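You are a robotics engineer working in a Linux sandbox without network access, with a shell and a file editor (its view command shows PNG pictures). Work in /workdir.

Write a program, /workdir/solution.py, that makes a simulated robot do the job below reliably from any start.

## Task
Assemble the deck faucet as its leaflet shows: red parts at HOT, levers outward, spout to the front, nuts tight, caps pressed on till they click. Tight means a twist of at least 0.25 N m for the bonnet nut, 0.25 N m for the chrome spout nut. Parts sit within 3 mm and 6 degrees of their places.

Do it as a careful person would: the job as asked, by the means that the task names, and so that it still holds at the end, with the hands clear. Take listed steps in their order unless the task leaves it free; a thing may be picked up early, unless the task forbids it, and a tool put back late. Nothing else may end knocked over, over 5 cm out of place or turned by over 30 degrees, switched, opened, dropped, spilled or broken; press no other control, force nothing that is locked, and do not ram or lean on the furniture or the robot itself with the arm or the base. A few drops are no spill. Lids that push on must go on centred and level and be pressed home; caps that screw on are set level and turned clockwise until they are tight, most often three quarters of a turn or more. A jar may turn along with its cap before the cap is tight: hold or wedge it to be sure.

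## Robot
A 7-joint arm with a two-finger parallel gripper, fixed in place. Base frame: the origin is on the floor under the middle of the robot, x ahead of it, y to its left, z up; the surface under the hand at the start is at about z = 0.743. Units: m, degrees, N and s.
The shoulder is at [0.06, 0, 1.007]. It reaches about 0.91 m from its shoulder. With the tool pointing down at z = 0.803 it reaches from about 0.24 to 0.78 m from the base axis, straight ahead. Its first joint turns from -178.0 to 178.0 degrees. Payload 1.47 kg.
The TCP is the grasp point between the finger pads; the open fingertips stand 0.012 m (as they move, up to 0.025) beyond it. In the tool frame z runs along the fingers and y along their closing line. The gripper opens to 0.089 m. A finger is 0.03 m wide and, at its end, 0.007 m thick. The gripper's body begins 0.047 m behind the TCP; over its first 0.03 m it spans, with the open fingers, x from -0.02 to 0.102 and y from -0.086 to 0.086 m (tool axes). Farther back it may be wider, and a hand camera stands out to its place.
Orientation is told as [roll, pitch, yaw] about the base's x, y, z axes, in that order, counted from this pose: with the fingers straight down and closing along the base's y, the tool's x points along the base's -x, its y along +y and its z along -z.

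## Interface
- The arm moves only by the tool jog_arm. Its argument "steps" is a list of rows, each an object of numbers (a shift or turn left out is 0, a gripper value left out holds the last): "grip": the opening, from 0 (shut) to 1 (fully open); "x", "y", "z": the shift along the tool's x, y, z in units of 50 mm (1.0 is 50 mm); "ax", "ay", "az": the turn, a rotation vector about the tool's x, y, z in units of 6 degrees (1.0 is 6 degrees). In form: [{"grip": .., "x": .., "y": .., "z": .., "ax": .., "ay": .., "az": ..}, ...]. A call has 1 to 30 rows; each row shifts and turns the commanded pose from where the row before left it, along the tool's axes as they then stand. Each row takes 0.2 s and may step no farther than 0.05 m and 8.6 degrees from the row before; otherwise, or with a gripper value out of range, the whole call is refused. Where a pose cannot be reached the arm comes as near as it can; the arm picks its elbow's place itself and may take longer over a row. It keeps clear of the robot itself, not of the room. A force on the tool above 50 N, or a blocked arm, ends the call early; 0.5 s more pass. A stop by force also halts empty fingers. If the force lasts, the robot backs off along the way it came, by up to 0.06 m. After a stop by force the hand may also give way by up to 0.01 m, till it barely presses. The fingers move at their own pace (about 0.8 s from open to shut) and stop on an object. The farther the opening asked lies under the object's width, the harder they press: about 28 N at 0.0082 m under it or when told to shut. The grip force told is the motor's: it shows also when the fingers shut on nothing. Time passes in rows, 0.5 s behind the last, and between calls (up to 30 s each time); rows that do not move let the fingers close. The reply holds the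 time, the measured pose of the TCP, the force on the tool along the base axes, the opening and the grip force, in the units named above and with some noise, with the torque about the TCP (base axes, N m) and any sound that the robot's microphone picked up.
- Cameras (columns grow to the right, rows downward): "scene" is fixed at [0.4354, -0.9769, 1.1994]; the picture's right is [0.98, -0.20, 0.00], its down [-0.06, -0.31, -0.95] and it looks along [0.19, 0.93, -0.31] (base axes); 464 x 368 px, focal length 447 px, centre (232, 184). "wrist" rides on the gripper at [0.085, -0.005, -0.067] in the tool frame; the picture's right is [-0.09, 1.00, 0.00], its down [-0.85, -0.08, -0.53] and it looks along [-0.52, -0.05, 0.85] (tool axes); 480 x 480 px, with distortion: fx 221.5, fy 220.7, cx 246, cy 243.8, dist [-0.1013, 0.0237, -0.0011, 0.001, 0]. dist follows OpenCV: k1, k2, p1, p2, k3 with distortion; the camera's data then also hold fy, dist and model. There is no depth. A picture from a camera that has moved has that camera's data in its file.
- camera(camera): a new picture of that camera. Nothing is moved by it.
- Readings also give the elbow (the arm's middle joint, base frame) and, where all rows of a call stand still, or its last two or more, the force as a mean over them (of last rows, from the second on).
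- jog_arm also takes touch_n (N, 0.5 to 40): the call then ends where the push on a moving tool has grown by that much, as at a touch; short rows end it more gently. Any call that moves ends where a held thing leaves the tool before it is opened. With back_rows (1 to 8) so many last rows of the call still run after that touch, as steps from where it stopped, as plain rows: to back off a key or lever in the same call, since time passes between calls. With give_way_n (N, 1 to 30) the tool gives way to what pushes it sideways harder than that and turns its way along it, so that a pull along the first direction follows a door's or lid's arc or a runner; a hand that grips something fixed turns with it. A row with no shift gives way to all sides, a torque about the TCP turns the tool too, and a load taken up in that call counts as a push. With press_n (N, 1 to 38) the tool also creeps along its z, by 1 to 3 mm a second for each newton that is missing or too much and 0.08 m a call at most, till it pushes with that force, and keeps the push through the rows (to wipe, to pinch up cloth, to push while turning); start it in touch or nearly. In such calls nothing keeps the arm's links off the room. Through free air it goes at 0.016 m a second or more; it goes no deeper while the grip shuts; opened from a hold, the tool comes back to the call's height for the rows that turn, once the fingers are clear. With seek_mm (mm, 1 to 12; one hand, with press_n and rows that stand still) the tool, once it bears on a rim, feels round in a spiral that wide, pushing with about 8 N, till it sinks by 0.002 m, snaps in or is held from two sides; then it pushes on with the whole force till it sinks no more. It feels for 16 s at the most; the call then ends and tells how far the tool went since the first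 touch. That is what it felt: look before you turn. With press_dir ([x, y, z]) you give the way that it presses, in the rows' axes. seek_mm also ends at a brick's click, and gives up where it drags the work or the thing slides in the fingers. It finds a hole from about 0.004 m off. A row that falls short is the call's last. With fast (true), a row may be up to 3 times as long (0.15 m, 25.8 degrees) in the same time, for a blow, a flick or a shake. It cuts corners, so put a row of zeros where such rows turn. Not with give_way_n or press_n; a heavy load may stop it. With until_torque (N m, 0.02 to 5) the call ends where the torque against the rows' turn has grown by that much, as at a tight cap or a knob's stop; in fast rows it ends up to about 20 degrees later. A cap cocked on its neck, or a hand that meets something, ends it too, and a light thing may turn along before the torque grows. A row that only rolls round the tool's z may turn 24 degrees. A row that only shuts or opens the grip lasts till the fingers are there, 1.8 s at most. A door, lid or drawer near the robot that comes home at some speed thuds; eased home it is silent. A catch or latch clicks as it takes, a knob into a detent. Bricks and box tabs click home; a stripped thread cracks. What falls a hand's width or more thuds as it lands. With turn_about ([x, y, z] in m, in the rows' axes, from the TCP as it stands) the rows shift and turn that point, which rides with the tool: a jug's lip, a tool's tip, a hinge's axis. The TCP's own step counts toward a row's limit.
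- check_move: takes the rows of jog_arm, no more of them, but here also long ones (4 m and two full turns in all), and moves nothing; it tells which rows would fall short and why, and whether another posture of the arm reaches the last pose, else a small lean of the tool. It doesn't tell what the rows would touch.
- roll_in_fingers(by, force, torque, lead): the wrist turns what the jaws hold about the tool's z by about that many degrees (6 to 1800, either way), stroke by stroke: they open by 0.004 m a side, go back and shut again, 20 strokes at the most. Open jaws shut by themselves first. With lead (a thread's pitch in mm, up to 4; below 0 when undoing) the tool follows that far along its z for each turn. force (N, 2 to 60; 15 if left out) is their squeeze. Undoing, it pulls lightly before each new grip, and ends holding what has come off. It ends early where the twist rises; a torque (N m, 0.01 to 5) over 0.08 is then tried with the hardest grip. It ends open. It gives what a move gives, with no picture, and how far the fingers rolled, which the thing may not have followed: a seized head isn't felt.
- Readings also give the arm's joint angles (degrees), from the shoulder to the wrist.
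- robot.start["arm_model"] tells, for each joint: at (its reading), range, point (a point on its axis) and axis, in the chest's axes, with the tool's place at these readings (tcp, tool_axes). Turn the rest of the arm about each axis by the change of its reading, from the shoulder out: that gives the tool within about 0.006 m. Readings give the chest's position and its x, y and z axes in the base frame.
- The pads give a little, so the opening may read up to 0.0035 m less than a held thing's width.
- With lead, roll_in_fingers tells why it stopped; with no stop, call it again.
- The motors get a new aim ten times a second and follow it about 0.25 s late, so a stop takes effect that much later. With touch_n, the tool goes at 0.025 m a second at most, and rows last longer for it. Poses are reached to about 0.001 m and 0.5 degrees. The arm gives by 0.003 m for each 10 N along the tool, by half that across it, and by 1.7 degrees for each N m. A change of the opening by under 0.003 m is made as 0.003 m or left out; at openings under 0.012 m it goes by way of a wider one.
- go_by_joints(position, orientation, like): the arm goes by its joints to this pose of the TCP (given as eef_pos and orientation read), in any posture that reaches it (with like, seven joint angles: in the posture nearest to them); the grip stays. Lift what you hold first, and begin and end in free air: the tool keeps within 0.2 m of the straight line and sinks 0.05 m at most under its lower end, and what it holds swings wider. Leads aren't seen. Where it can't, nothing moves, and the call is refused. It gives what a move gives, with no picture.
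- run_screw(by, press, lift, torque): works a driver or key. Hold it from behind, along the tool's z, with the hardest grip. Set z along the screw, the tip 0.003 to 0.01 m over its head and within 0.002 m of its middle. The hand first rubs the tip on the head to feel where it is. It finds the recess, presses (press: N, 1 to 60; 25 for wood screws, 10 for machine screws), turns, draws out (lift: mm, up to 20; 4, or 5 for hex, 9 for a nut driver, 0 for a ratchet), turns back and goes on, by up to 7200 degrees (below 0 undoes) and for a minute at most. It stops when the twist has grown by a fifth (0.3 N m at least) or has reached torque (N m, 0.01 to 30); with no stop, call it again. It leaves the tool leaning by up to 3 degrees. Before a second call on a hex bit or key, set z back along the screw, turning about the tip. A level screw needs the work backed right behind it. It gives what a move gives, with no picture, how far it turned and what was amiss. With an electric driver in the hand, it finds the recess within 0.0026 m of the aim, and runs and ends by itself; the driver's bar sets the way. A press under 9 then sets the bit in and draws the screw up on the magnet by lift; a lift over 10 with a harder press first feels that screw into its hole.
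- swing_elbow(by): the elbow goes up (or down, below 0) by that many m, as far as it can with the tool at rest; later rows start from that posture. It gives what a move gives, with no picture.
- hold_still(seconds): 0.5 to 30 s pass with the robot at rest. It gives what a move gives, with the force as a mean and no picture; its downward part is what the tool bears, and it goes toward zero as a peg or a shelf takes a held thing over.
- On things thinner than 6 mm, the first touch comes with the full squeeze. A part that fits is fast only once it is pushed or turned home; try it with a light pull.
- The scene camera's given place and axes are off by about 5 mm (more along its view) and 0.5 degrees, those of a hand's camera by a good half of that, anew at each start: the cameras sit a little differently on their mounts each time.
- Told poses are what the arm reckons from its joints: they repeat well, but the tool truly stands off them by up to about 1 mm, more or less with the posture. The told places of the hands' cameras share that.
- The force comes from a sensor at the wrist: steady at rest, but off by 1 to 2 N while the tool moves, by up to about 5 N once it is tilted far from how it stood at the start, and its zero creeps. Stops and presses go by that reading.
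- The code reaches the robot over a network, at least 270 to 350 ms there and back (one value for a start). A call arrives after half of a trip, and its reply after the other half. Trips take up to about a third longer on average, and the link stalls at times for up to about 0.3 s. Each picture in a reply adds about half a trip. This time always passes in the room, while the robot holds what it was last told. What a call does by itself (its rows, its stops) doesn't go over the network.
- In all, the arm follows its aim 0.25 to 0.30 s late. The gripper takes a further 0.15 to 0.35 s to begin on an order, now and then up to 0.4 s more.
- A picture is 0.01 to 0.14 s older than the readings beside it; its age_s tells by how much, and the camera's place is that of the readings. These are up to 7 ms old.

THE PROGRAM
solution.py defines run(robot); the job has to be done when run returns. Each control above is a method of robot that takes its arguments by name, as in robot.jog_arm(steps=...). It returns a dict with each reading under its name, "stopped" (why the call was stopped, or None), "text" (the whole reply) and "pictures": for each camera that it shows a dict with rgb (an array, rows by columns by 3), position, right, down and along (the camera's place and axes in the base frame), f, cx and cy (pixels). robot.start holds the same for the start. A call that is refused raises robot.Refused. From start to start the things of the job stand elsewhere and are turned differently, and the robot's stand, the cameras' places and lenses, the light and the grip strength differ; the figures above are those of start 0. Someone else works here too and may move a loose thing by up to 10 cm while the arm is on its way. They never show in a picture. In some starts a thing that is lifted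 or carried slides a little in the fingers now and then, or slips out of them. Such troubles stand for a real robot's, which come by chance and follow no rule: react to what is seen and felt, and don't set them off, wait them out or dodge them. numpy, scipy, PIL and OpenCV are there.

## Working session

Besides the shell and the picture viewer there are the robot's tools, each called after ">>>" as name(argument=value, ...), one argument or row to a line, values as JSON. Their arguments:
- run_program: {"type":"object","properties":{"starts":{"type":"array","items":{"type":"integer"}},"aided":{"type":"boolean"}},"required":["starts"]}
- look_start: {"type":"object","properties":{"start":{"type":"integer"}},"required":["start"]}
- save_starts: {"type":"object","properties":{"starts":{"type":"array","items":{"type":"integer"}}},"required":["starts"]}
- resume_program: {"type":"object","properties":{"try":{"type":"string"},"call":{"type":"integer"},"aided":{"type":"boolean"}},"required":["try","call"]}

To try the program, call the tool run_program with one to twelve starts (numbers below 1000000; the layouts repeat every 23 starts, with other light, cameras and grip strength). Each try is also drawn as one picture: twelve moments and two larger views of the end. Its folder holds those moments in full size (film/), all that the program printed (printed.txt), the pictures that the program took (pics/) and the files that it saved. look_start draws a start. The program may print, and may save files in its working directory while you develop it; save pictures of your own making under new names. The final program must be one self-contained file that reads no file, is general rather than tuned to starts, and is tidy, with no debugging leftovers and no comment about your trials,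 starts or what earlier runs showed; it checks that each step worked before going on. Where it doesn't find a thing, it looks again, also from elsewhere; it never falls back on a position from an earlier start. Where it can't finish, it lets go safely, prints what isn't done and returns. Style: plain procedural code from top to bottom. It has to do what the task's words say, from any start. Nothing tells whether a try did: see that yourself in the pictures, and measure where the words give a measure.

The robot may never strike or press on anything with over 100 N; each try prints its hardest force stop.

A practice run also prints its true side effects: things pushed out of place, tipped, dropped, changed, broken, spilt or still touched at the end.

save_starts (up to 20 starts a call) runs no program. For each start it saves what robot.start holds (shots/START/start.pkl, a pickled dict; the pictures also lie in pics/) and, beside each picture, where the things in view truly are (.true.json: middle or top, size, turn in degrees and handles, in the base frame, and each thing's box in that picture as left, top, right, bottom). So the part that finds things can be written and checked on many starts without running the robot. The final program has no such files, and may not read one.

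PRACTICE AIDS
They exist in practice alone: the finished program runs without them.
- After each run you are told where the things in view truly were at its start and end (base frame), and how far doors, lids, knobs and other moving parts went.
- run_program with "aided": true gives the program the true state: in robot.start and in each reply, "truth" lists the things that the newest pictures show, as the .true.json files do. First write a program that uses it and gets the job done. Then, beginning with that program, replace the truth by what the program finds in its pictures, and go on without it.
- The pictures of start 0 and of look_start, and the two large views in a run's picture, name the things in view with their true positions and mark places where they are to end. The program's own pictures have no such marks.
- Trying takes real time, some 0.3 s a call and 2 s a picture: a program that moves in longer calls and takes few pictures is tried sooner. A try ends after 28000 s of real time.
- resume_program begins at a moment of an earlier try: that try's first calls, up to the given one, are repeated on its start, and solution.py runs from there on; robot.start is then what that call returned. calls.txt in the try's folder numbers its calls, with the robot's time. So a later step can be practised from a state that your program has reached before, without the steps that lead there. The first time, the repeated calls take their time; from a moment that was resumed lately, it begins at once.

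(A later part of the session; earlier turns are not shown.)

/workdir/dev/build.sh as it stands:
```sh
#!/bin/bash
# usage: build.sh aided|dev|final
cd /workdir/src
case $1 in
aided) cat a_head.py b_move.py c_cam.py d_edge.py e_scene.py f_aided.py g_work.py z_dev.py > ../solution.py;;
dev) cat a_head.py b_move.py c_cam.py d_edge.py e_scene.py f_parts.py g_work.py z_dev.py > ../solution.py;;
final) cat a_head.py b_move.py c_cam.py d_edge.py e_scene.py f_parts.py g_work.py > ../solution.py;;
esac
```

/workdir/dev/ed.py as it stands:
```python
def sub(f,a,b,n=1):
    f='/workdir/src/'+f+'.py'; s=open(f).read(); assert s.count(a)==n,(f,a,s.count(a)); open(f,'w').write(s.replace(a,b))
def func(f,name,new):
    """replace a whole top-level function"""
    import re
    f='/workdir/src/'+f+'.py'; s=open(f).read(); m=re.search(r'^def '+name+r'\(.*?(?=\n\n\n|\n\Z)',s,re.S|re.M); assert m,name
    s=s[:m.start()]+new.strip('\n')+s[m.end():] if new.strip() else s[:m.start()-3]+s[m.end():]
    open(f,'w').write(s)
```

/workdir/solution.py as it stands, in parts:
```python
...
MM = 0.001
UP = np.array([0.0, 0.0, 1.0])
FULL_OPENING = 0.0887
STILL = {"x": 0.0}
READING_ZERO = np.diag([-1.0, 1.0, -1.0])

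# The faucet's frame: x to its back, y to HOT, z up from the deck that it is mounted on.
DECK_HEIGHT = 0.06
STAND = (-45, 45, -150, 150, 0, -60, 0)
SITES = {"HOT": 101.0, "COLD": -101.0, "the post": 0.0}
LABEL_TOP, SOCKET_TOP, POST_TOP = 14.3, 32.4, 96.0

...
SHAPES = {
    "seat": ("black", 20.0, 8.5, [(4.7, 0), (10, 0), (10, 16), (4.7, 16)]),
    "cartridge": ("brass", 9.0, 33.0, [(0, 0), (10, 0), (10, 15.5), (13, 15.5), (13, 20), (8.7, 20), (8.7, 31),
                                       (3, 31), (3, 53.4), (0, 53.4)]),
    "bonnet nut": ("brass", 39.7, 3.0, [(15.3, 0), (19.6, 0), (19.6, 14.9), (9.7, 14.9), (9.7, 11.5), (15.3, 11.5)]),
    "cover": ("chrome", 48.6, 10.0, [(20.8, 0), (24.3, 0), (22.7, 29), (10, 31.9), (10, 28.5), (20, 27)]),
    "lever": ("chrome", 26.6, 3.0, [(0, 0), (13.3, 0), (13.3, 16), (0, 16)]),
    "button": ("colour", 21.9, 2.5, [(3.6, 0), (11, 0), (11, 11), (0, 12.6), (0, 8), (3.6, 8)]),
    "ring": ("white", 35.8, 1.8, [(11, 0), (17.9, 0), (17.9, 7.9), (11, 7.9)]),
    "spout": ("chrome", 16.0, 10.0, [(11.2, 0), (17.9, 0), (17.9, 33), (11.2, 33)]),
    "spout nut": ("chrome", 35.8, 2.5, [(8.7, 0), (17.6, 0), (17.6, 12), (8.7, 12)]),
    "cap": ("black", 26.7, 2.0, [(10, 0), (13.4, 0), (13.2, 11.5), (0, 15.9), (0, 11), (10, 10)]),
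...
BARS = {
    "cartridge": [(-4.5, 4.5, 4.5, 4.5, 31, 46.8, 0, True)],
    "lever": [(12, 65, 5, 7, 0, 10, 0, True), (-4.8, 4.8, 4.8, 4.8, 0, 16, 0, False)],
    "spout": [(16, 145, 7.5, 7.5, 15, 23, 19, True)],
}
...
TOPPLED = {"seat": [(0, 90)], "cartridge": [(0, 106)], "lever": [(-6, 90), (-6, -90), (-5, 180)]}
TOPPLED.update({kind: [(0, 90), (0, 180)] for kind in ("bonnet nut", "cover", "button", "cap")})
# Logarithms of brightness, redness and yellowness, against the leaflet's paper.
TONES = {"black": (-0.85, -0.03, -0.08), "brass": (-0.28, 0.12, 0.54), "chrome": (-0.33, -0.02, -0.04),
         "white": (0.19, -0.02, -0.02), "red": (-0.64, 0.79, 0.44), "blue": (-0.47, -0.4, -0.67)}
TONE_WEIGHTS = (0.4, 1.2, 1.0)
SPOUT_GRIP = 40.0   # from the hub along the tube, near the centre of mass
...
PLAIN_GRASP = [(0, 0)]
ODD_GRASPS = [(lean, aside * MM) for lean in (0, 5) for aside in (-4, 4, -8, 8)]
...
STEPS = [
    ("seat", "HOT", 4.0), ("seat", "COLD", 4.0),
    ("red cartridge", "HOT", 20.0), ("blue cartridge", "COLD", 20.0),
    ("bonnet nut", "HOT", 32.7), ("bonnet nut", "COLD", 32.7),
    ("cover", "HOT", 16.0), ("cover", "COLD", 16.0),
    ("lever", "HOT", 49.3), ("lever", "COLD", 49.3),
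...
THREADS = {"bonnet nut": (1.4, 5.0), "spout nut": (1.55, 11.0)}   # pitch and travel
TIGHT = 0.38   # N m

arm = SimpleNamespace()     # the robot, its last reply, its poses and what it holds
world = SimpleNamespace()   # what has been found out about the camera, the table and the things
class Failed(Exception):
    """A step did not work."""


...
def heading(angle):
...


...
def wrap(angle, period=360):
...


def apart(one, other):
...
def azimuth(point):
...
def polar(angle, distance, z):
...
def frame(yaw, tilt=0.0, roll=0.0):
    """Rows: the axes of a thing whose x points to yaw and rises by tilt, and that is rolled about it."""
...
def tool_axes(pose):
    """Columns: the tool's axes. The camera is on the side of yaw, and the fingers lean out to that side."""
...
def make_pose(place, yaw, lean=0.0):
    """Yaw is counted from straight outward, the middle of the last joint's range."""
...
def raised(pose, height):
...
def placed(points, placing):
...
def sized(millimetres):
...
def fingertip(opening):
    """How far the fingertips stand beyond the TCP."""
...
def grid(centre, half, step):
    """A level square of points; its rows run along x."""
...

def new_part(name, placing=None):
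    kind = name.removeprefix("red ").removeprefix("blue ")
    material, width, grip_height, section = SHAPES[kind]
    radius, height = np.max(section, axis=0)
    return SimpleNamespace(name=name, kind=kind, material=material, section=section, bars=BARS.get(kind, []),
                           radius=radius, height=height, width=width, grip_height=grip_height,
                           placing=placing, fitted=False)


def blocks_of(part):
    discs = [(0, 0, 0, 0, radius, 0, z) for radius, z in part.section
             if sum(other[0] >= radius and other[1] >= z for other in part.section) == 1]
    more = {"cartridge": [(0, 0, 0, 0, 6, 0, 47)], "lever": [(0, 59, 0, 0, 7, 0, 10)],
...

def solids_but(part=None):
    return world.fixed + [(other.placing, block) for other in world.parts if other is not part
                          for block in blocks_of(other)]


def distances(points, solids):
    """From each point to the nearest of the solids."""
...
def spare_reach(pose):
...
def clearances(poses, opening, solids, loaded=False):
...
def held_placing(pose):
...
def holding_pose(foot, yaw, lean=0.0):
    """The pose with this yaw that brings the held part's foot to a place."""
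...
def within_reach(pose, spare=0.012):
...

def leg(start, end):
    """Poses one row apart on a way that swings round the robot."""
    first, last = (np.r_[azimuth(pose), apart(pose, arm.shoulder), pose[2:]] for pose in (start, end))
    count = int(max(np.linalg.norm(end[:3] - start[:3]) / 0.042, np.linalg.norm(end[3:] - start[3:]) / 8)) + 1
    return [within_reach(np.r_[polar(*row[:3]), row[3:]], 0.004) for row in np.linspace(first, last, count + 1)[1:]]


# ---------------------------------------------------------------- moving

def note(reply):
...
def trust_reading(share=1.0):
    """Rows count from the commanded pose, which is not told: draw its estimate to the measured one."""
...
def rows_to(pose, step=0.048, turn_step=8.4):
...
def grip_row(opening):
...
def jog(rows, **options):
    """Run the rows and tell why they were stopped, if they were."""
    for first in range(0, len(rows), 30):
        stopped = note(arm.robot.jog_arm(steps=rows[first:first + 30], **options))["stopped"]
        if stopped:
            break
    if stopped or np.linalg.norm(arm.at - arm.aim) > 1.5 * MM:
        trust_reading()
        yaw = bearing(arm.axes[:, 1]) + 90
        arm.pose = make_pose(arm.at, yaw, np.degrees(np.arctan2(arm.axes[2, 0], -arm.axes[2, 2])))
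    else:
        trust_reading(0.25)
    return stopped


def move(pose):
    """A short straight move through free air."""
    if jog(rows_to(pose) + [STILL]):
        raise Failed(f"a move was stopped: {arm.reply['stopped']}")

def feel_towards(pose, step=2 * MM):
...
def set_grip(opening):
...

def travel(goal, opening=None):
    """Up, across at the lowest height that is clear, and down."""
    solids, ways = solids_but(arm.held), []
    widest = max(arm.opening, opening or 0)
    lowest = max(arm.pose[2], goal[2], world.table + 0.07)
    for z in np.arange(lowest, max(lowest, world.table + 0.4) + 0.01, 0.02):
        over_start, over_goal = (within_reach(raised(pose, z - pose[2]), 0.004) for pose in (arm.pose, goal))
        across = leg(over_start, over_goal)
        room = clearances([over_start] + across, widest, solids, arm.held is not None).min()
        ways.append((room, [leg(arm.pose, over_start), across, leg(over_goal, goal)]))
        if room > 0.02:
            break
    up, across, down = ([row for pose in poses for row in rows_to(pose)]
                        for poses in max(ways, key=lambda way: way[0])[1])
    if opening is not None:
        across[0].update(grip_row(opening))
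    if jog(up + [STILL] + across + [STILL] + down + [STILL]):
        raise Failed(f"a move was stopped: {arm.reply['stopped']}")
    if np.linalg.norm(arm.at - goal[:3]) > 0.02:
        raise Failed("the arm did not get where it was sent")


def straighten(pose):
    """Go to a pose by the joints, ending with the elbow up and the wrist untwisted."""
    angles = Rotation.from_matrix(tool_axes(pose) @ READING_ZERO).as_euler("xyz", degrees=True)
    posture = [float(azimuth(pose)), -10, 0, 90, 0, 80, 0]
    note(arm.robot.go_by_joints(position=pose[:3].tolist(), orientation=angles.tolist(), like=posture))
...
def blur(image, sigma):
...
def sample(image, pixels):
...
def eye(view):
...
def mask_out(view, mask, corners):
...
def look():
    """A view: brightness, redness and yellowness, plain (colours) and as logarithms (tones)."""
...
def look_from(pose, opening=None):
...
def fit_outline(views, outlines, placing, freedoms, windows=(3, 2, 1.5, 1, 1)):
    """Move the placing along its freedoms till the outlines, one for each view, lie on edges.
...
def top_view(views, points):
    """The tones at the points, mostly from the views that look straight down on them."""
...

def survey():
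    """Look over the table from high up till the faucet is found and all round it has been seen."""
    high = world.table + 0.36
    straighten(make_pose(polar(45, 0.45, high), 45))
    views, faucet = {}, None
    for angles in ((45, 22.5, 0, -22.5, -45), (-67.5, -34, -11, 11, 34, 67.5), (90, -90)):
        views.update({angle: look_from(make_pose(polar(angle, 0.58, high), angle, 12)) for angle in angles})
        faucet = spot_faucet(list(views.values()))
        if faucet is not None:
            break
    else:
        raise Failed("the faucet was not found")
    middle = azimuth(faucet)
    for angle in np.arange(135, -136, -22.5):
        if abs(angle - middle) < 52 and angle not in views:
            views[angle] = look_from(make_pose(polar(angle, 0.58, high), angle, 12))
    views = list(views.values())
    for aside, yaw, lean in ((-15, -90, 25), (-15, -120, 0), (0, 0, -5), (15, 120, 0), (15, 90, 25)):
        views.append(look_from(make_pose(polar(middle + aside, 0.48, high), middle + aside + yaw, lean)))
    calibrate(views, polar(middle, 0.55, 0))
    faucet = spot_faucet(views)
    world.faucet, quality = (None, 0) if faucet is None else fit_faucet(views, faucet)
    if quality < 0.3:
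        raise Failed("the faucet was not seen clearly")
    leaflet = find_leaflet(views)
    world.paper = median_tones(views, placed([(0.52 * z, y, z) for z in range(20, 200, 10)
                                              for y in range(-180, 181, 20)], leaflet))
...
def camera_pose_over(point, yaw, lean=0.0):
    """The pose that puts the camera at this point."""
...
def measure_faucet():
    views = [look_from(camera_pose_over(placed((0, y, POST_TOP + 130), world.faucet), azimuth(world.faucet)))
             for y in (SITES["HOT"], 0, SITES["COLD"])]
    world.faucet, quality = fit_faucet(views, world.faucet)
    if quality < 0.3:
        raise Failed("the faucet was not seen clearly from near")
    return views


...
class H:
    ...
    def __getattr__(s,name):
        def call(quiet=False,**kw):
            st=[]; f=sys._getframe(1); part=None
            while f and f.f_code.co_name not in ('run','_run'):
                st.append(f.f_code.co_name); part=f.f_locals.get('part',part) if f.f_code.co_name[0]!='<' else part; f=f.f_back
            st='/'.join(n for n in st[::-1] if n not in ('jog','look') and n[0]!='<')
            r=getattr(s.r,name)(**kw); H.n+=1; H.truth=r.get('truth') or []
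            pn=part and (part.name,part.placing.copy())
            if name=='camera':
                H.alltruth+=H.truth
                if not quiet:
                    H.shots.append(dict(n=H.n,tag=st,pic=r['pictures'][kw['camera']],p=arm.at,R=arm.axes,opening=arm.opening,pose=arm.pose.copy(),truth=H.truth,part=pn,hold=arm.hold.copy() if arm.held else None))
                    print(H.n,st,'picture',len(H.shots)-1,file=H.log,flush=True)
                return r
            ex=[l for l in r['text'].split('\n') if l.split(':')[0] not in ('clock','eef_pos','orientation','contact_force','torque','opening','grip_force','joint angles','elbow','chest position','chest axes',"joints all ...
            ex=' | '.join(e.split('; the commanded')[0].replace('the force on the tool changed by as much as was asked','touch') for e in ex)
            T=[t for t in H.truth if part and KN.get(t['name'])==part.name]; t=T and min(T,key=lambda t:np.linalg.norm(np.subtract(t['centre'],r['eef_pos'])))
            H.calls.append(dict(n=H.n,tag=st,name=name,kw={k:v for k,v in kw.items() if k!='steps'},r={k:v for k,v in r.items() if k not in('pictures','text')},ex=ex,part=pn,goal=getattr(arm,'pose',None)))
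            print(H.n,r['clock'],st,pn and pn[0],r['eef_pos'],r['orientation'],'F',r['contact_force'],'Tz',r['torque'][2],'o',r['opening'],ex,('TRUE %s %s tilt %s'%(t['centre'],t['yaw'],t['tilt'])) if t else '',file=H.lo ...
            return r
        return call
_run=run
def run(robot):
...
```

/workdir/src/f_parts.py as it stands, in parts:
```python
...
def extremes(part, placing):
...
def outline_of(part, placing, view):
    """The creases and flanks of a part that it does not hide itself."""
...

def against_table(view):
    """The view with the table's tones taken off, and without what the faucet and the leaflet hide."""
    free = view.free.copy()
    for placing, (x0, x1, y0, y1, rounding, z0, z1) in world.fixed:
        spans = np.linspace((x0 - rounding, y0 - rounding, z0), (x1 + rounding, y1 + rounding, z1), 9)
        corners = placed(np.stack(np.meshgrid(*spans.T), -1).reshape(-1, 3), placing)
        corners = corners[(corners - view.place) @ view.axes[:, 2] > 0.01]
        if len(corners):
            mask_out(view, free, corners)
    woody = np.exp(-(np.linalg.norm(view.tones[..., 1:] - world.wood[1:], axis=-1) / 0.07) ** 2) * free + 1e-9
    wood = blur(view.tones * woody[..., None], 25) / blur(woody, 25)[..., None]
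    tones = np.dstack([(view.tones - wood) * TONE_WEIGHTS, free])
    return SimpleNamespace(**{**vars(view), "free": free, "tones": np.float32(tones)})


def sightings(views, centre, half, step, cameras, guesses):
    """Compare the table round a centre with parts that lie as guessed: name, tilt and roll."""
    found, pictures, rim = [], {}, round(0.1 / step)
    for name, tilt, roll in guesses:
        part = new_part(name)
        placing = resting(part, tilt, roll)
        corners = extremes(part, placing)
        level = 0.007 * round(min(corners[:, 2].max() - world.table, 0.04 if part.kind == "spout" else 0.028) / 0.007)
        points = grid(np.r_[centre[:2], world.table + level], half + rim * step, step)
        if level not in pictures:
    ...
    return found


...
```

```bash
cd /workdir && cp -r src tmp/src_v2 && python3 - <<'E'
exec(open('dev/ed.py').read())
sub('a_head','[(8.7, 0), (17.6, 0), (17.6, 12), (8.7, 12)]','[(9.1, 0), (17.2, 0), (17.2, 12), (9.1, 12)]')
sub('a_head','[(3.6, 0), (11, 0), (11, 11),','[(3.6, 0), (11, 0), (10.7, 11),')
sub('a_head','(9.7, 14.9), (9.7, 11.5)','(9.4, 14.9), (9.4, 11.5)')
sub('a_head','(22.7, 29), (10, 31.9), (10, 28.5)','(22.9, 29), (9.7, 31.9), (9.7, 28.5)')
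sub('a_head','''TOPPLED.update({kind: [(0, 90), (0, 180)] for kind in ("bonnet nut", "cover", "button", "cap")})
''','''TOPPLED.update({kind: [(0, 90), (0, 180)] for kind in ("bonnet nut", "cover", "button", "cap")})
# A toppled part is gripped along its x, at its middle unless told here: the point and the width.
TOPPLED_GRIPS = {"cartridge": ((0, 0, 16), 26.0), "lever": ((26, 0, 6), 78.9)}
''')
sub('a_head','''READING_ZERO = np.diag([-1.0, 1.0, -1.0])
''','''READING_ZERO = np.diag([-1.0, 1.0, -1.0])
TABLE_ROUGHLY = 0.743
''')
sub('a_head','''LABEL_TOP, SOCKET_TOP, POST_TOP = 14.3, 32.4, 96.0''','''LABEL_TOP, SOCKET_TOP, STEM_TOP, POST_TOP = 14.3, 32.4, 73.6, 96.0''')
sub('a_head','''TIGHT = 0.38   # N m
''','''TIGHT = 0.38   # N m
HOME = 4.2 * MM   # a part that catches on its way stays more than this too high
''')

func('b_move','new_part','''
def new_part(name, placing=None):
    kind = name.removeprefix("red ").removeprefix("blue ")
    material, width, grip_height, section = SHAPES[kind]
    radius, height = np.max(section, axis=0)
    grip = SPOUT_GRIP * (kind == "spout"), 0, grip_height
    toppled = placing is not None and placing[5] != 0
    if toppled:
        grip, width = TOPPLED_GRIPS.get(kind, ((0, 0, height / 2), width))
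    return SimpleNamespace(name=name, kind=kind, material=material, section=section, bars=BARS.get(kind, []),
                           radius=radius, height=height, grip=grip, width=width, placing=placing, toppled=toppled)
''')
func('b_move','solids_but','''
def solids_of(parts):
    return [(part.placing, block) for part in parts for block in blocks_of(part)]


def solids_but(part=None):
    return world.fixed + world.cradle + solids_of(other for other in world.loose if other is not part)
''')
func('b_move','leg','''
def leg(start, end):
    """Poses one row apart on a way that swings round the robot."""
    first, last = (np.r_[azimuth(pose), apart(pose, arm.shoulder), pose[2:]] for pose in (start, end))
    stride = 0.025 if arm.held else 0.042
    count = int(max(np.linalg.norm(end[:3] - start[:3]) / stride, np.linalg.norm(end[3:] - start[3:]) / 8)) + 1
    return [within_reach(np.r_[polar(*row[:3]), row[3:]], 0.004) for row in np.linspace(first, last, count + 1)[1:]]
''')
sub('b_move','''        trust_reading(0.25)
    return stopped
''','''        trust_reading(0.25)
    if arm.held and ("left the tool" in str(stopped) or arm.opening < 0.5 * sized(arm.held.width)):
        part, arm.held = arm.held, None
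        part.placing = held_placing(arm.pose)
        world.upset.add(part.name)
        raise Failed(f"the {part.name} slipped out of the fingers")
    return stopped
''')
func('b_move','travel','''
def travel(goal, opening=None):
    """Up, across and down. What is held is carried no higher than it has to be."""
    level = max((min if arm.held else max)(arm.pose[2], goal[2]), world.table + 0.1 * (not arm.held))
    if arm.held:
        level = max(level, world.table + 0.02 + arm.pose[2] - extremes(arm.held, held_placing(arm.pose))[:, 2].min())
    start, end = (raised(pose, level - pose[2]) for pose in (arm.pose, goal))
    across = [start] + leg(start, end)
    lifts = np.zeros(len(across))
    for _ in range(25):
        poses = [within_reach(raised(pose, lift), 0.004) for pose, lift in zip(across, lifts)]
        blocked = clearances(poses, max(arm.opening, opening or 0), solids_but(), arm.held) < 0.018
        if not blocked.any():
            break
        lifts += 0.012 * blocked
        lifts = np.minimum(np.maximum.accumulate(lifts), np.maximum.accumulate(lifts[::-1])[::-1])
    poses = [within_reach(raised(pose, lifts[max(k - 1, 0):k + 2].max()), 0.004) for k, pose in enumerate(across)]
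    up, across, down = ([row for pose in stretch for row in rows_to(pose)] + [STILL]
                        for stretch in (leg(arm.pose, poses[0]), poses[1:], leg(poses[-1], goal)))
    if opening is not None:
        across[0].update(grip_row(opening))
    if jog(up + across + down):
        raise Failed(f"a move was stopped: {arm.reply['stopped']}")
    if np.linalg.norm(arm.at - goal[:3]) > 0.02:
        raise Failed("the arm did not get where it was sent")
''')

sub('e_scene','''def survey():
    """Look over the table from high up till the faucet is found and all round it has been seen."""
    high = world.table + 0.36
    straighten(make_pose(polar(45, 0.45, high), 45))
''','''def lookout(angle, distance=0.58, lean=12, turn=0):
    return make_pose(polar(angle, distance, world.table + 0.36), angle + turn, lean)


def survey():
    """Look over the table from high up till the faucet is found and all round it has been seen."""
    straighten(lookout(45, 0.45, 0))
''')
sub('e_scene','look_from(make_pose(polar(angle, 0.58, high), angle, 12))','look_from(lookout(angle))',2)
sub('e_scene','''    for aside, yaw, lean in''','''    for aside, turn, lean in''')
sub('e_scene','look_from(make_pose(polar(middle + aside, 0.48, high), middle + aside + yaw, lean))','look_from(lookout(middle + aside, 0.48, lean, turn))')

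func('f_parts','against_table','''
def against_table(view, solids):
    """The view with the table's tones taken off, and without what the solids hide."""
    free = view.free.copy()
    for placing, (x0, x1, y0, y1, rounding, z0, z1) in solids:
        spans = np.linspace((x0, y0, z0), (x1, y1, z1), 2 if rounding else 9)
        corners = np.stack(np.meshgrid(*spans.T), -1).reshape(-1, 1, 3) + rounding * heading(np.arange(0, 360, 30.0))
        corners = placed(corners.reshape(-1, 3), placing)
        corners = corners[(corners - view.place) @ view.axes[:, 2] > 0.01]
        if len(corners):
            mask_out(view, free, corners)
    tones = view.tones - world.wood
    woody = np.exp(-(np.linalg.norm(tones[..., 1:], axis=-1) / 0.07) ** 2) * free
    tones = tones - blur(tones * woody[..., None], 25) / (blur(woody, 25)[..., None] + 0.003)
    return SimpleNamespace(**{**vars(view), "free": free, "tones": np.float32(np.dstack([tones * TONE_WEIGHTS, free]))})
''')
open('src/f_parts.py','a').write('''

# ---------------------------------------------------------------- finding the parts

def missing():
    names = [name for name, _, _ in STEPS[world.done:]]
    return [name for name in dict.fromkeys(names)
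            if sum(part.name == name for part in world.loose) < names.count(name)]


def forget(part):
    world.loose = [other for other in world.loose if other is not part]


def postures(names):
    return [(name, *posture) for name in dict.fromkeys(names)
            for posture in [(0, 0)] + TOPPLED.get(new_part(name).kind, []) * (name in world.upset)]


def middle_of(part):
    return placed((part.grip[0] / 2, 0, part.height / 2), part.placing)


def look_down_on(part):
    """A view from straight above, from as low as there is room, with the hand turned as it would take the part."""
    yaw, lean, _ = plan_grasp(part, PLAIN_GRASP, solids_but(part), 0.004) or (azimuth(part.placing), 15, 0)
    for height in np.arange(0.16, 0.42, 0.02):
        pose = within_reach(camera_pose_over(middle_of(part) + height * UP, yaw, lean))
        if pose[2] > world.table + 0.1 and clearances([pose], opening_for(part), solids_but())[0] > 0.012:
            break
    return look_from(pose, opening_for(part))


def fit_part(part, views, freedoms, windows):
    outlines = [outline_of(part, part.placing, view) for view in views]
    placing, sharpness = fit_outline(views, outlines, part.placing, np.diag(freedoms), windows)
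    return placing, sharpness, (sharpness - 0.25) * sum(map(len, outlines))


def inspect(guess):
    """Look at a part, or at what may be one, from near. What truly lies there takes its place in the list."""
    view = look_down_on(guess)
    forget(guess)
    centre = np.r_[guess.placing[:2], world.table]
    found = sightings([against_table(view, world.fixed + solids_of(world.loose))], centre, 0.024, 0.002,
                      [eye(view) - centre], postures(name for name, _, _ in STEPS[world.done:]))
    for part in found:
        part.view = view
        part.placing, part.sharpness, part.evidence = fit_part(part, [view], (0.003, 0.003, 0, 5, 0, 0, 0),
                                                               (4, 3, 2, 1.5, 1))
        part.merit = part.likeness + 0.5 * part.sharpness + 0.5 * part.gain / max(abs(other.gain) for other in found)
    best = max(found, key=lambda part: part.merit, default=None)
    DEBUG(guess, found)
    if best is None or best.sharpness < 0.22 or best.likeness + best.sharpness < 1.05:
        return None
    if best.kind != "lever":
        best = max((part for part in found if part.name == best.name and part.likeness > best.likeness - 0.06),
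                   key=lambda part: part.evidence)
    if best.name not in missing():   # it has been moved here
        forget(min((part for part in world.loose if part.name == best.name),
                   key=lambda part: apart(part.placing, best.placing)))
    world.loose.append(best)
    return best


def map_table(views):
    points = grid(np.r_[world.faucet[:2], world.table], 0.8, 0.004)
    tones = top_view([against_table(view, world.fixed + solids_of(world.loose)) for view in views], points)
    world.clutter, world.clutter_corner = np.float32(np.linalg.norm(tones[..., 1:3], axis=-1) > 0.13), points[0, 0]


def clutter_at(points):
    """The share of what lies round the points that is neither table top nor a known thing."""
    return sample(blur(world.clutter, 8), (np.array(points)[:, :3] - world.clutter_corner)[:, 1::-1] / 0.004)


def search(views):
    """Inspect what looks like a missing part in these views, the likeliest first."""
    cameras = [0.42 * UP] + [0.42 * UP + 0.17 * heading(angle) for angle in range(0, 360, 90)]
    guesses = sightings([against_table(view, world.fixed + solids_of(world.loose)) for view in views],
                        world.faucet, 0.6, 0.0025, cameras, postures(missing()))
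    for guess, clutter in zip(guesses, clutter_at([guess.placing for guess in guesses] + [world.faucet])):
        guess.likeness -= max(clutter - 0.25, 0)
    in_vain = []
    for guess in sorted(guesses, key=lambda guess: -guess.likeness):
        known = distances(middle_of(guess), solids_of(world.loose + in_vain)) < 0.006
        if guess.name in missing() and not known and apart(guess.placing, arm.shoulder) < 0.9:
            if guess.likeness < 0.5 or len(in_vain) > 10:
                break
            if inspect(guess) is None:
                in_vain.append(guess)


def find_missing():
    """Look over the table again, from other places each time, till all parts are known."""
    for shift, lean in ((0, 12), (10, 25), (-7, 0)):
        if not missing():
            return
        angles = azimuth(world.faucet) + shift + np.arange(-44, 45, 22)
        search([look_from(lookout(angle, 0.58, lean), FULL_OPENING) for angle in angles]
               + [look_from(lookout(angle, 0.4, 0)) for angle in angles[::-2]])
        world.upset.update(missing())
    if missing():
        raise Stuck(f"the {missing()[0]} was not found")


def confirm(part):
    """With the hand over the part, see that it is still there and how high it lies."""
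    view = look()
    if fit_part(part, [view], (0.001, 0.001, 0.002, 2, 0, 0, 0), (4, 3, 2, 1))[1] < 0.18:
        raise Failed(f"the {part.name} is no longer where it was")
    part.placing = fit_part(part, [part.view, view], (0.002, 0.002, 0.002, 3, 0, 0, 0), (3, 2, 1.5, 1))[0]
''')
sub('a_head','''    """A step did not work."""
''','''    """Something did not work, and may be tried again."""


class Stuck(Exception):
    """The job cannot be finished."""
''')
E
cat > src/g_work.py <<'E'


# ---------------------------------------------------------------- taking and setting down

def opening_for(part):
    return min(sized(part.width) + (0.02 if part.width < 18 else 0.012), FULL_OPENING)


def grasp_pose(part, yaw, lean, aside):
    """Upright, the pads stand aside from the part's middle as told; leaning, their lower corners take it."""
    point = placed(part.grip, part.placing) - 0.005 * part.toppled * UP
    corner = np.array([-0.015 * np.sign(lean), 0, fingertip(sized(part.width))])
    aside -= np.sign(lean) * np.interp(abs(lean), (0, 20, 45), (0.015, 0.005, 0))
    return make_pose(point + aside * heading(yaw) - tool_axes([0, 0, 0, yaw, lean]) @ corner, yaw, lean)


def grasp_yaws(part, lean):
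    """The yaws at which the jaws fit the part, each with what it costs."""
    own = part.placing[3]
    if part.toppled and (part.placing[5] != 180 or part.bars):
        return [(own + turn, 0) for turn in (-90, 90)]
    if part.kind == "cartridge":
        return [(own + turn, 0) for turn in (0, 90, 180, 270)]
    if part.kind == "spout":
        return [(own + turn, 0) for turn in (0, 180)
                if abs(wrap(world.faucet[3] + 180 + turn - azimuth(world.faucet))) < 150]
    if part.kind == "lever":
        return [(own + turn + skew, abs(skew) / 20) for turn in (0, 180) for skew in (0, -10, 10, -20, 20)]
    return [(world.faucet[3] + turn, 0) for turn in range(0, 360, 15 if lean else 10)]


def plan_grasp(part, styles, solids, least_room):
    """The cheapest grasp that is in reach and clear all the way down, as yaw, lean and aside; or None."""
    best, found = np.inf, None
    for lean, aside in styles:
        for yaw, cost in grasp_yaws(part, lean):
            pose = grasp_pose(part, yaw, lean, aside)
            spare = min(spare_reach(pose), spare_reach(raised(pose, 0.04)))
            twist = abs(pose[3] - azimuth(pose))
            cost += twist / 90 + abs(lean) / 15 + abs(aside) / 0.008 + max(0, 0.018 - spare) / 0.004
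            if twist > 160 or spare < (0.005 if lean else 0.01) or cost > best:
                continue
            way_down = [within_reach(raised(pose, z), 0.004) for z in (0, 0.015, 0.03, 0.06, 0.09, 0.12, 0.16)]
            room = clearances(way_down, opening_for(part), solids).min()
            cost += max(0, 0.012 - room) / 0.003 + max(0, 0.004 - room) / 0.0005
            if room > least_room and cost < best:
                best, found = cost, (yaw, lean, aside)
    return found


def off_the_stand(part):
    """The shift that takes a part out from under the rim of the faucet's stand."""
    place = frame(world.faucet[3]) @ (part.placing[:3] - world.faucet[:3])
    corner = np.array([STAND[1], STAND[3], np.inf]) * MM
    away = (place - place.clip(-corner, corner)) @ frame(world.faucet[3])
    return away * max(0, (sized(part.radius) + 0.008) / (np.linalg.norm(away) + 1e-6) - 1)


def close_on(part):
    """Tells whether the jaws have found the part."""
    set_grip(0)
    if not -3.5 * MM < arm.opening - sized(part.width) < 2.5 * MM:
        set_grip(opening_for(part))
        return False
    offset = frame(arm.pose[3]) @ (part.placing[:3] - arm.at)
    offset[1] -= frame(arm.pose[3])[1] @ (placed(part.grip, part.placing) - arm.at)
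    arm.held, arm.hold = part, np.r_[offset, wrap(part.placing[3] - arm.pose[3]), part.placing[4:]]
    if part.kind in ("cartridge", "spout"):
        arm.hold[3] = 90 * round(arm.hold[3] / 90)
    forget(part)
    return True


def take(part):
    """Grip and lift a part that has just been inspected. Tells whether it can be fitted as it is held."""
    solids = solids_but(part)
    grasp = plan_grasp(part, PLAIN_GRASP, solids, 0.004) or plan_grasp(part, PLAIN_GRASP + ODD_GRASPS, solids, -0.002)
    if grasp is None:
        raise Failed(f"the hand cannot get at the {part.name}")
    rise = extremes(part, part.placing)[:, 2].max() - placed(part.grip, part.placing)[2] + 0.012 + 0.005 * part.toppled
    travel(raised(grasp_pose(part, *grasp), rise), opening_for(part))
    confirm(part)
    pose = grasp_pose(part, *grasp)
    move(raised(pose, rise - 0.008))
    if feel_towards(pose, 3 * MM) and arm.at[2] > pose[2] + 2.5 * MM:
        raise Failed(f"the fingers met something over the {part.name}")
    if not close_on(part):
        raise Failed(f"the fingers did not close on the {part.name}")
    move(raised(pose, rise) + np.r_[off_the_stand(part), 0, 0])
    return grasp[1:] in PLAIN_GRASP and not part.toppled


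def let_go():
    part, arm.held = arm.held, None
    part.placing = held_placing(np.r_[arm.at, arm.pose[3:]])
    set_grip(opening_for(part))
    move(raised(arm.pose, extremes(part, part.placing)[:, 2].max() - placed(part.grip, part.placing)[2] + 0.015))


def free_spots(solids, distances_out):
    """Bare places on the table, the near and roomy ones first."""
    spots = np.array([polar(azimuth(world.faucet) + turn, distance, world.table)
                      for turn in range(-60, 61, 4) for distance in distances_out])
    room = distances(spots + 0.01 * UP, [(placing, (*block[:5], -300, block[6])) for placing, block in solids])
    usable = (room > 0.045) & (clutter_at(spots) < 0.06) & (apart(spots, world.faucet) < 0.45)
    return spots[usable][np.argsort((apart(spots, arm.pose) + 6 * (0.1 - room).clip(0))[usable])]


def set_aside():
    """Put the held part on a free patch of the table where it can be taken upright."""
    part, solids = arm.held, solids_but() + finished_faucet()
    under = held_placing(arm.pose)[2] - extremes(part, held_placing(arm.pose))[:, 2].min()
    for spot in free_spots(solids, np.arange(0.4, 0.67, 0.02)):
        pose = holding_pose(spot + under * UP, arm.pose[3] + azimuth(spot) - azimuth(arm.pose), arm.pose[4])
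        if clearances([raised(pose, z) for z in (0, 0.04, 0.08, 0.12)], opening_for(part), solids, True).min() > 0.012:
            break
    else:
        raise Stuck(f"there is no free place for the {part.name}")
    travel(raised(pose, 0.015))
    feel_towards(raised(pose, -0.03), 1.5 * MM)
    world.loose.append(part)
    let_go()
    part.placing[2] = world.table + under
    untwist()


def untwist():
    joints = arm.reply["joint angles"]
    if max(abs(joints[2]), abs(joints[4])) > 35:
        travel(lookout(azimuth(arm.pose), 0.5, 0))
        straighten(arm.pose)


def back_off():
    """After a mishap: rise slowly till the hand is clear of the faucet, and put down what it holds."""
    near = distances(arm.at, world.fixed[:3]) < 0.07
    clear = max(arm.pose[2], world.faucet[2] + sized(POST_TOP) + 0.07 if near else world.table + 0.1)
    jog([row for pose in leg(arm.pose, raised(arm.pose, clear - arm.pose[2])) for row in rows_to(pose, 0.01)])
    if arm.held:
        set_aside()


def persist(action, *arguments):
    """Do something, trying again after each mishap."""
    for attempt in range(7):
        try:
            if attempt:
                back_off()
            return action(*arguments)
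        except Failed as mishap:
            print(f"Trying again: {mishap}.")
    raise Stuck("it failed too often")


def look_again(part):
    found = inspect(part)
    if found is None or found.name != part.name:
        raise Failed(f"the {part.name} is not where it was")
    return found


def bring_within_reach():
    """While the faucet is still bare, move the parts that an upright hand could not take later."""
    find_missing()
    for part in sorted(world.loose, key=lambda part: apart(part.placing, arm.shoulder)):
        if part.kind != "spout" and not plan_grasp(part, PLAIN_GRASP, solids_but(part) + finished_faucet(), 0.006):
            take(look_again(part))
            set_aside()


def fetch(name, seat):
    """Take up the nearest such part so that it can be fitted."""
    for _ in range(5):
        find_missing()
        part = min((part for part in world.loose if part.name == name), key=lambda part: apart(part.placing, seat))
        if take(look_again(part)):
            return arm.held
        set_aside()
    raise Stuck(f"the {name} cannot be taken upright")


# ---------------------------------------------------------------- fitting the parts

def seat_of(name, site, foot):
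    turn = {"lever": np.sign(SITES[site]) * 90, "spout": 180}.get(name, 0)
    return np.r_[placed((0, SITES[site], foot), world.faucet), world.faucet[3] + turn, world.faucet[4:]]


def finished_faucet():
    return solids_of(new_part(step[0], seat_of(*step)) for step in STEPS)


def solids_beside(seat):
    return [(placing, block) for placing, block in solids_but()
            if block[1] or apart(placed((0, block[2], 0), placing), seat) > 0.01]


def fitting_yaws(part, seat):
    """The tool's yaws to try. A cartridge's lugs are hidden, in line with one pair of its stem's flats."""
    if part.kind in ("lever", "spout"):
        return [seat[3] - arm.hold[3]]
    if part.kind == "cartridge":
        turn = wrap(seat[3] - arm.pose[3], 90)
        yaws = [arm.pose[3] + turn, arm.pose[3] + turn - np.copysign(90, turn)]
        return [yaw + 180 * (abs(wrap(yaw - azimuth(seat))) > 160) for yaw in yaws]
    return [azimuth(seat) + wrap(seat[3] - azimuth(seat), 180)]


def lower_onto(pose, beyond):
    """Lower the held part, feeling round where it catches. Gives how far it stays short."""
    feel_towards(raised(pose, -beyond))
    for _ in range(3):
        short = arm.at[2] - pose[2]
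        if short < HOME or (arm.held.kind == "cartridge" and short < sized(8)):
            break
        jog([STILL] * 3, press_n=7, seek_mm=3)
        feel_towards(np.r_[arm.at[:2], pose[2] - beyond, pose[3:]])
        if arm.at[2] - pose[2] > short - 1.5 * MM:
            break
    return arm.at[2] - pose[2]


def set_on(part, site, seat):
    top = SOCKET_TOP if part.kind in ("seat", "cartridge") else POST_TOP if site == "the post" else STEM_TOP
    top = world.faucet[2] + sized(top)
    # The fingers cannot follow a seat into its socket or a ring to the post's foot: these slide the last bit.
    depth = {"seat": sized(part.grip[2]) - MM, "ring": 0.058}.get(part.kind, np.inf)
    foot = np.r_[seat[:2], max(seat[2], top - depth)]
    for yaw in fitting_yaws(part, seat):
        travel(holding_pose(np.r_[seat[:2], top + 0.012], yaw))
        move(holding_pose(np.r_[seat[:2], top + 0.007], yaw))
        if lower_onto(holding_pose(foot, yaw), 0 if foot[2] > seat[2] else 3 * MM) < HOME:
            return
        jog(rows_to(raised(arm.pose, top + 0.008 - held_placing(arm.pose)[2]), 0.008))
    raise Failed(f"the {part.name} did not go home at {site}")


def turn_nut(angle, row_angle, torque):
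    """Turn clockwise up to a torque. Gives how far it went and if it was stopped."""
    count = max(int(np.ceil(abs(angle) / row_angle)), 1)
    first = arm.pose[3]
    rows_to(arm.pose - [0, 0, 0, angle, 0])
    stopped = jog([{"az": float(angle / count / 6)}] * count + [STILL], until_torque=torque)
    return first - arm.pose[3], stopped


def screw_down(part, seat):
    pitch, length = (sized(value) for value in THREADS[part.kind])
    opening = sized(part.width) + 0.008
    top = np.r_[seat[:2], arm.at[2]]
    yaws = azimuth(seat) + np.arange(-160, 161, 10)
    clear = clearances([np.r_[top - length * UP, yaw, 0] for yaw in yaws], opening, solids_beside(seat)) > 0.006
    span = max(np.split(yaws, np.flatnonzero(~clear)), key=len)[1:]
    if len(span) < 4:
        raise Stuck(f"there is no room to turn the {part.name}")
    turned = 0
    while turned < 2 * 360 * length / pitch:
        angle, stopped = turn_nut(arm.pose[3] - span[0], 20, 0.15)
        turned += angle
        if stopped:
            angle, stopped = turn_nut(min(40, arm.pose[3] - span[0] + 8), 3, TIGHT)
            turned += angle
            if stopped:
                return
        arm.held = None
        set_grip(opening)
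        turn_nut(arm.pose[3] - span[-1], 23, 1.0)
        move(np.r_[top - min(pitch * turned / 360, length) * UP, span[-1], 0])
        set_grip(0)
        arm.held = part
    raise Failed(f"the {part.name} does not get tight")


def press_home(part):
    """Press on the part's top with shut fingers till it clicks."""
    top = placed((0, 0, part.height), part.placing) + fingertip(0) * UP
    pose = make_pose(top, arm.pose[3])
    # Under load the arm gives outward; pressing a little inward keeps the push upright.
    way = -UP - 0.28 * heading(azimuth(pose))
    set_grip(0)
    for _ in range(3):
        move(raised(pose, 0.004))
        feel_towards(raised(pose, -0.005), MM)
        options = {"press_dir": (way @ arm.aim_axes / np.linalg.norm(way)).tolist()}
        for force in (15, 27, 38):
            if "snap" not in arm.reply["text"]:
                jog([STILL] * 10, press_n=force, **options)
        clicked = "snap" in arm.reply["text"]
        jog([STILL] * 8, press_n=1, **options)
        trust_reading()
        move(raised(pose, 0.015))
        if clicked:
            return
    raise Stuck(f"the {part.name} did not click")


def fit(name, site, foot):
    seat = seat_of(name, site, foot)
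    part = fetch(name, seat)
    set_on(part, site, seat)
    if part.kind in THREADS:
        screw_down(part, seat)
    let_go()
    part.placing = seat
    if part.kind in ("button", "cap"):
        press_home(part)
    world.fixed += solids_of([part])
    world.done += 1


def take_stock():
    views = survey()
    measure_faucet()
    map_table(views)
    search(views)
    find_missing()
    map_table(views)
    world.cradle = [(part.placing, CRADLE) for part in world.loose if part.kind == "spout"]


def run(robot):
    arm.robot, arm.held = robot, None
    note(robot.start)
    arm.aim, arm.aim_axes = arm.at, arm.axes
    arm.shoulder = np.add(robot.start["chest position"], robot.start["arm_model"]["point"][0])
    arm.camera = (robot.start["pictures"]["wrist"]["position"] - arm.at) @ arm.axes
    world.mount, world.table = np.zeros(6), TABLE_ROUGHLY
    world.fixed, world.cradle, world.loose, world.upset, world.done = [], [], [], set(), 0
    try:
        persist(take_stock)
        persist(bring_within_reach)
        for step in STEPS:
            persist(fit, *step)
        travel(lookout(azimuth(arm.pose), 0.5, 0))
    except (Failed, Stuck, robot.Refused) as trouble:
        print(f"Stopped: {trouble}. Not done:", ", ".join(f"{name} at {site}" for name, site, _ in STEPS[world.done:]))
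E
python3 - <<'E'
exec(open('/workdir/dev/ed.py').read())
sub('a_head','''SITES =''','''CRADLE = (-22, 150, -20, 20, 0, -12, 2)   # what the spout lies on, in the spout's frame
SITES =''')
sub('e_scene','''from near")
    return views
''','''from near")
''')
sub('z_dev','''_run=run''','''def DEBUG(guess,found):
    print('  guess',guess.name,'%.2f'%getattr(guess,'likeness',0),guess.placing[:2].round(3),'->',' | '.join('%s r%d m%.2f l%.2f q%.2f e%d %s'%(p.name,p.placing[5],p.merit,p.likeness,p.sharpness,p.evidence,((p.placing-guess.placing)[:2]*1000).round()) for p in sorted(found,key=lambda p:-p.merit)[:2]),file=H.log,flush=True)
_fp=fit_part
def fit_part(part,views,fr,w):
    r=_fp(part,views,fr,w)
    if fr[2] and hasattr(H,'log'): print('  confirm',part.name,len(views),'q%.2f'%r[1],((r[0]-part.placing)[:3]*1000).round(1),file=H.log,flush=True)
    return r
_print=print
def print(*a,**k):
    if 'file' not in k and hasattr(H,'log'): _print('  !!',*a,file=H.log,flush=True); a=(H.n,str(a[0]).replace('Trying again: ','')[:70])+tuple(str(x)[:30] for x in a[1:])
    _print(*a,**k)
_run=run''')
sub('z_dev',"if n not in ('jog','look') and","if n not in ('jog','look','persist') and")
sub('z_dev',"pn=part and (part.name,part.placing.copy())","pn=part and part.placing is not None and (part.name,part.placing.copy())")
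sub('z_dev',"part=f.f_locals.get('part',part) if","part=part or f.f_locals.get('part') if")
E
dev/build.sh dev; python3 -m pyflakes solution.py 2>/dev/null | head; python3 -c "import solution"
```

```text
(no output)
```

>>> run_program(
  starts=[0,1,3,22],
  aided=true,
)

```text
start 0: the program ran to its end; ended at 1371 s after 584 calls; force stops 0; side effects: none; picture: runs/021_start0/film.png
truly, at the start (base frame, m): rubber valve seat middle [0.52, 0.131, 0.751], turned -129.0 degrees; red valve cartridge middle [0.633, -0.301, 0.769], turned -86.0 degrees; chrome valve cover middle [0.72, 0.17, 0.759], turned -69.0 degrees; faucet lever middle [0.672, 0.382, 0.751], turned 19.0 degrees; white bearing ring middle [0.488, 0.096, 0.747], turned -87.0 degrees; rubber valve seat middle [0.661, 0.277, 0.751], turned -112.0 degrees; blue valve cartridge middle [0.601, 0.222, 0.769], turned -102.0 degrees; chrome valve cover middle [0.877, -0.268, 0.759], turned -99.0 degrees; faucet lever middle [0.805, -0.418, 0.751], turned 30.0 degrees; white bearing ring middle [0.549, -0.323, 0.747], turned -39.0 degrees; swing spout middle [0.55, -0.047, 0.778], turned 5.0 degrees; bonnet nut middle [0.615, 0.168, 0.75], turned -56.0 degrees; red index button middle [0.559, -0.214, 0.749], turned -90.0 degrees; bonnet nut middle [0.693, -0.356, 0.75], turned -75.0 degrees; blue index button middle [0.657, -0.242, 0.749], turned -104.0 degrees; chrome spout nut middle [0.839, -0.217, 0.749], turned -55.0 degrees
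truly, at the end (base frame, m): chrome valve cover middle [0.662, 0.061, 0.835], turned -109.0 degrees; faucet lever middle [0.66, 0.087, 0.86], turned 94.0 degrees; white bearing ring middle [0.67, -0.039, 0.831], turned -99.0 degrees; chrome valve cover middle [0.679, -0.14, 0.835], turned -81.0 degrees; faucet lever middle [0.681, -0.166, 0.86], turned -85.0 degrees; white bearing ring middle [0.671, -0.04, 0.872], turned -1.0 degrees; swing spout middle [0.605, -0.045, 0.858], turned -86.0 degrees; red index button middle [0.662, 0.061, 0.875], turned -61.0 degrees; blue index button middle [0.678, -0.14, 0.875], turned -74.0 degrees; chrome spout nut middle [0.67, -0.04, 0.882], turned -55.0 degrees; black dome cap middle [0.67, -0.04, 0.897], turned -107.0 degrees; faucet leaflet middle [0.886, 0.052, 0.88], turned -83.0 degrees
173 the red cartridge did not go home at HOT.
213 the blue cartridge did not go home at COLD.
234 the blue cartridge did not go home at COLD.
255 the blue cartridge did not go home at COLD.
276 the blue cartridge did not go home at COLD.

start 1: the program ran to its end; ended at 610 s after 269 calls; force stops 0; side effects: the hand isn't clear of faucet hot cartridge; picture: runs/021_start1/film.png
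truly, at the start (base frame, m): rubber valve seat middle [0.524, -0.353, 0.747], turned -82.0 degrees; red valve cartridge middle [0.726, 0.041, 0.765], turned -71.0 degrees; chrome valve cover middle [0.676, -0.041, 0.755], turned -103.0 degrees; faucet lever middle [0.672, 0.115, 0.747], turned 2.0 degrees; white bearing ring middle [0.51, -0.007, 0.744], turned -71.0 degrees; rubber valve seat middle [0.436, -0.347, 0.747], turned -137.0 degrees; blue valve cartridge middle [0.616, -0.41, 0.765], turned -174.0 degrees; chrome valve cover middle [0.527, -0.474, 0.755], turned -107.0 degrees; faucet lever middle [0.604, -0.635, 0.747], turned -27.0 degrees; white bearing ring middle [0.463, -0.125, 0.744], turned -113.0 degrees; swing spout middle [0.513, -0.198, 0.774], turned -15.0 degrees; red index button middle [0.403, -0.415, 0.746], turned -95.0 degrees; bonnet nut middle [0.569, -0.419, 0.747], turned -110.0 degrees; blue index button middle [0.558, 0.024, 0.746], turned -78.0 degrees; chrome spout nut middle [0.817, 0.032, 0.745], turned -77.0 degrees; black dome cap middle [0.675, -0.453, 0.747], turned -111.0 degrees
truly, at the end (base frame, m): red valve cartridge middle [0.374, -0.249, 0.765], turned -39.0 degrees; chrome valve cover middle [0.64, 0.018, 0.755], turned -98.0 degrees; blue valve cartridge middle [0.306, -0.341, 0.765], turned 164.0 degrees; chrome valve cover middle [0.527, -0.474, 0.755], turned -107.0 degrees; faucet lever middle [0.514, -0.397, 0.747], turned -17.0 degrees; white bearing ring middle [0.463, -0.125, 0.744], turned -113.0 degrees; swing spout middle [0.513, -0.198, 0.774], turned -15.0 degrees; bonnet nut middle [0.537, 0.153, 0.747], turned -94.0 degrees; red index button middle [0.403, -0.415, 0.746], turned -95.0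 degrees; bonnet nut middle [0.387, -0.527, 0.747], turned -128.0 degrees; black dome cap middle [0.271, -0.478, 0.747], turned -139.0 degrees
211 the red cartridge did not go home at HOT.
224 the fingers did not close on the red cartridge.
233 the fingers did not close on the red cartridge.
242 the fingers did not close on the red cartridge.
251 the fingers did not close on the red cartridge.
260 the fingers did not close on the red cartridge.
269 the fingers did not close on the red cartridge.
269 Stopped: it failed too often. Not done: red cartridge at HOT, blue car

start 3: the program ran to its end; ended at 572 s after 248 calls; force stops 0; side effects: the hand isn't clear of faucet cold cartridge; picture: runs/021_start3/film.png
truly, at the start (base frame, m): rubber valve seat middle [0.573, -0.048, 0.747], turned -125.0 degrees; red valve cartridge middle [0.538, -0.434, 0.767], turned -74.0 degrees; chrome valve cover middle [0.705, 0.015, 0.756], turned -67.0 degrees; faucet lever middle [0.599, 0.253, 0.747], turned -32.0 degrees; white bearing ring middle [0.47, -0.021, 0.743], turned -101.0 degrees; rubber valve seat middle [0.569, -0.331, 0.747], turned -70.0 degrees; blue valve cartridge middle [0.654, 0.07, 0.767], turned -139.0 degrees; chrome valve cover middle [0.772, -0.426, 0.756], turned -108.0 degrees; faucet lever middle [0.724, -0.541, 0.747], turned -26.0 degrees; white bearing ring middle [0.524, 0.087, 0.743], turned -78.0 degrees; swing spout middle [0.514, -0.148, 0.776], turned -8.0 degrees; bonnet nut middle [0.389, -0.331, 0.746], turned -67.0 degrees; red index button middle [0.62, 0.01, 0.745], turned -71.0 degrees; bonnet nut middle [0.554, -0.485, 0.746], turned -125.0 degrees; blue index button middle [0.457, -0.282,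 0.745], turned -101.0 degrees; chrome spout nut middle [0.748, 0.12, 0.745], turned -130.0 degrees
truly, at the end (base frame, m): red valve cartridge middle [0.648, -0.061, 0.849], turned -99.0 degrees; chrome valve cover middle [0.676, 0.172, 0.756], turned -53.0 degrees; faucet lever middle [0.599, 0.253, 0.747], turned -32.0 degrees; white bearing ring middle [0.47, -0.021, 0.743], turned -101.0 degrees; blue valve cartridge middle [0.654, 0.07, 0.767], turned -140.0 degrees; chrome valve cover middle [0.485, -0.363, 0.756], turned -117.0 degrees; faucet lever middle [0.447, -0.569, 0.747], turned -41.0 degrees; white bearing ring middle [0.524, 0.087, 0.743], turned -78.0 degrees; swing spout middle [0.514, -0.148, 0.776], turned -8.0 degrees; bonnet nut middle [0.389, -0.331, 0.746], turned -67.0 degrees; red index button middle [0.601, 0.15, 0.745], turned -57.0 degrees; bonnet nut middle [0.554, -0.485, 0.746], turned -125.0 degrees; blue index button middle [0.457, -0.282, 0.745], turned -101.0 degrees; chrome spout nut middle [0.748, 0.12, 0.745], turned -130.0 degrees; black power lead middle [0.657, 0.336, 0.744]; faucet leaflet middle [0.872, -0.146, 0.88], turned -95.0 degrees
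194 the fingers did not close on the blue cartridge.
203 the fingers did not close on the blue cartridge.
212 the fingers did not close on the blue cartridge.
221 the fingers did not close on the blue cartridge.
230 the fingers did not close on the blue cartridge.
239 the fingers did not close on the blue cartridge.
248 the fingers did not close on the blue cartridge.
248 Stopped: it failed too often. Not done: blue cartridge at COLD, bonnet

start 22: the program ran to its end; ended at 243 s after 98 calls; force stops 0; side effects: none; picture: runs/021_start22/film.png
truly, at the start (base frame, m): rubber valve seat middle [0.611, 0.1, 0.745], turned -77.0 degrees; red valve cartridge middle [0.635, -0.309, 0.763], turned -99.0 degrees; chrome valve cover middle [0.726, 0.067, 0.752], turned -81.0 degrees; faucet lever middle [0.599, 0.246, 0.745], turned -11.0 degrees; white bearing ring middle [0.601, -0.004, 0.741], turned -109.0 degrees; rubber valve seat middle [0.442, -0.292, 0.745], turned -64.0 degrees; blue valve cartridge middle [0.671, 0.086, 0.763], turned -106.0 degrees; chrome valve cover middle [0.709, -0.439, 0.752], turned -121.0 degrees; faucet lever middle [0.73, -0.535, 0.745], turned 35.0 degrees; white bearing ring middle [0.446, -0.2, 0.741], turned -88.0 degrees; swing spout middle [0.531, -0.133, 0.772], turned -6.0 degrees; bonnet nut middle [0.737, -0.006, 0.744], turned -111.0 degrees; red index button middle [0.553, -0.443, 0.743], turned -68.0 degrees; bonnet nut middle [0.59, -0.501, 0.744], turned -100.0 degrees; blue index button middle [0.672, 0.145, 0.743], turned -96.0 degrees; chrome spout nut middle [0.756, 0.135, 0.743], turned -57.0 degrees
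truly, at the end (base frame, m): rubber valve seat middle [0.611, 0.1, 0.745], turned -77.0 degrees; chrome valve cover middle [0.726, 0.067, 0.752], turned -81.0 degrees; faucet lever middle [0.599, 0.246, 0.745], turned -11.0 degrees; white bearing ring middle [0.601, -0.004, 0.741], turned -109.0 degrees; rubber valve seat middle [0.442, -0.292, 0.745], turned -64.0 degrees; blue valve cartridge middle [0.671, 0.086, 0.763], turned -106.0 degrees; chrome valve cover middle [0.709, -0.439, 0.752], turned -121.0 degrees; faucet lever middle [0.73, -0.535, 0.745], turned 35.0 degrees; white bearing ring middle [0.446, -0.2, 0.741], turned -88.0 degrees; swing spout middle [0.531, -0.133, 0.772], turned -6.0 degrees; bonnet nut middle [0.737, -0.006, 0.744], turned -111.0 degrees; red index button middle [0.553, -0.443, 0.743], turned -68.0 degrees; bonnet nut middle [0.59, -0.501, 0.744], turned -100.0 degrees; blue index button middle [0.672, 0.145, 0.743], turned -96.0 degrees; chrome spout nut middle [0.756, 0.135, 0.743], turned -57.0 degrees; faucet leaflet middle [0.875, -0.131, 0.859], turned -91.0 degrees
68 the ring is no longer where it was.
73 the ring is no longer where it was.
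78 the ring is no longer where it was.
83 the ring is no longer where it was.
88 the ring is no longer where it was.
93 the ring is no longer where it was.
98 the ring is no longer where it was.
98 Stopped: it failed too often. Not done: seat at HOT, seat at COLD, red
```

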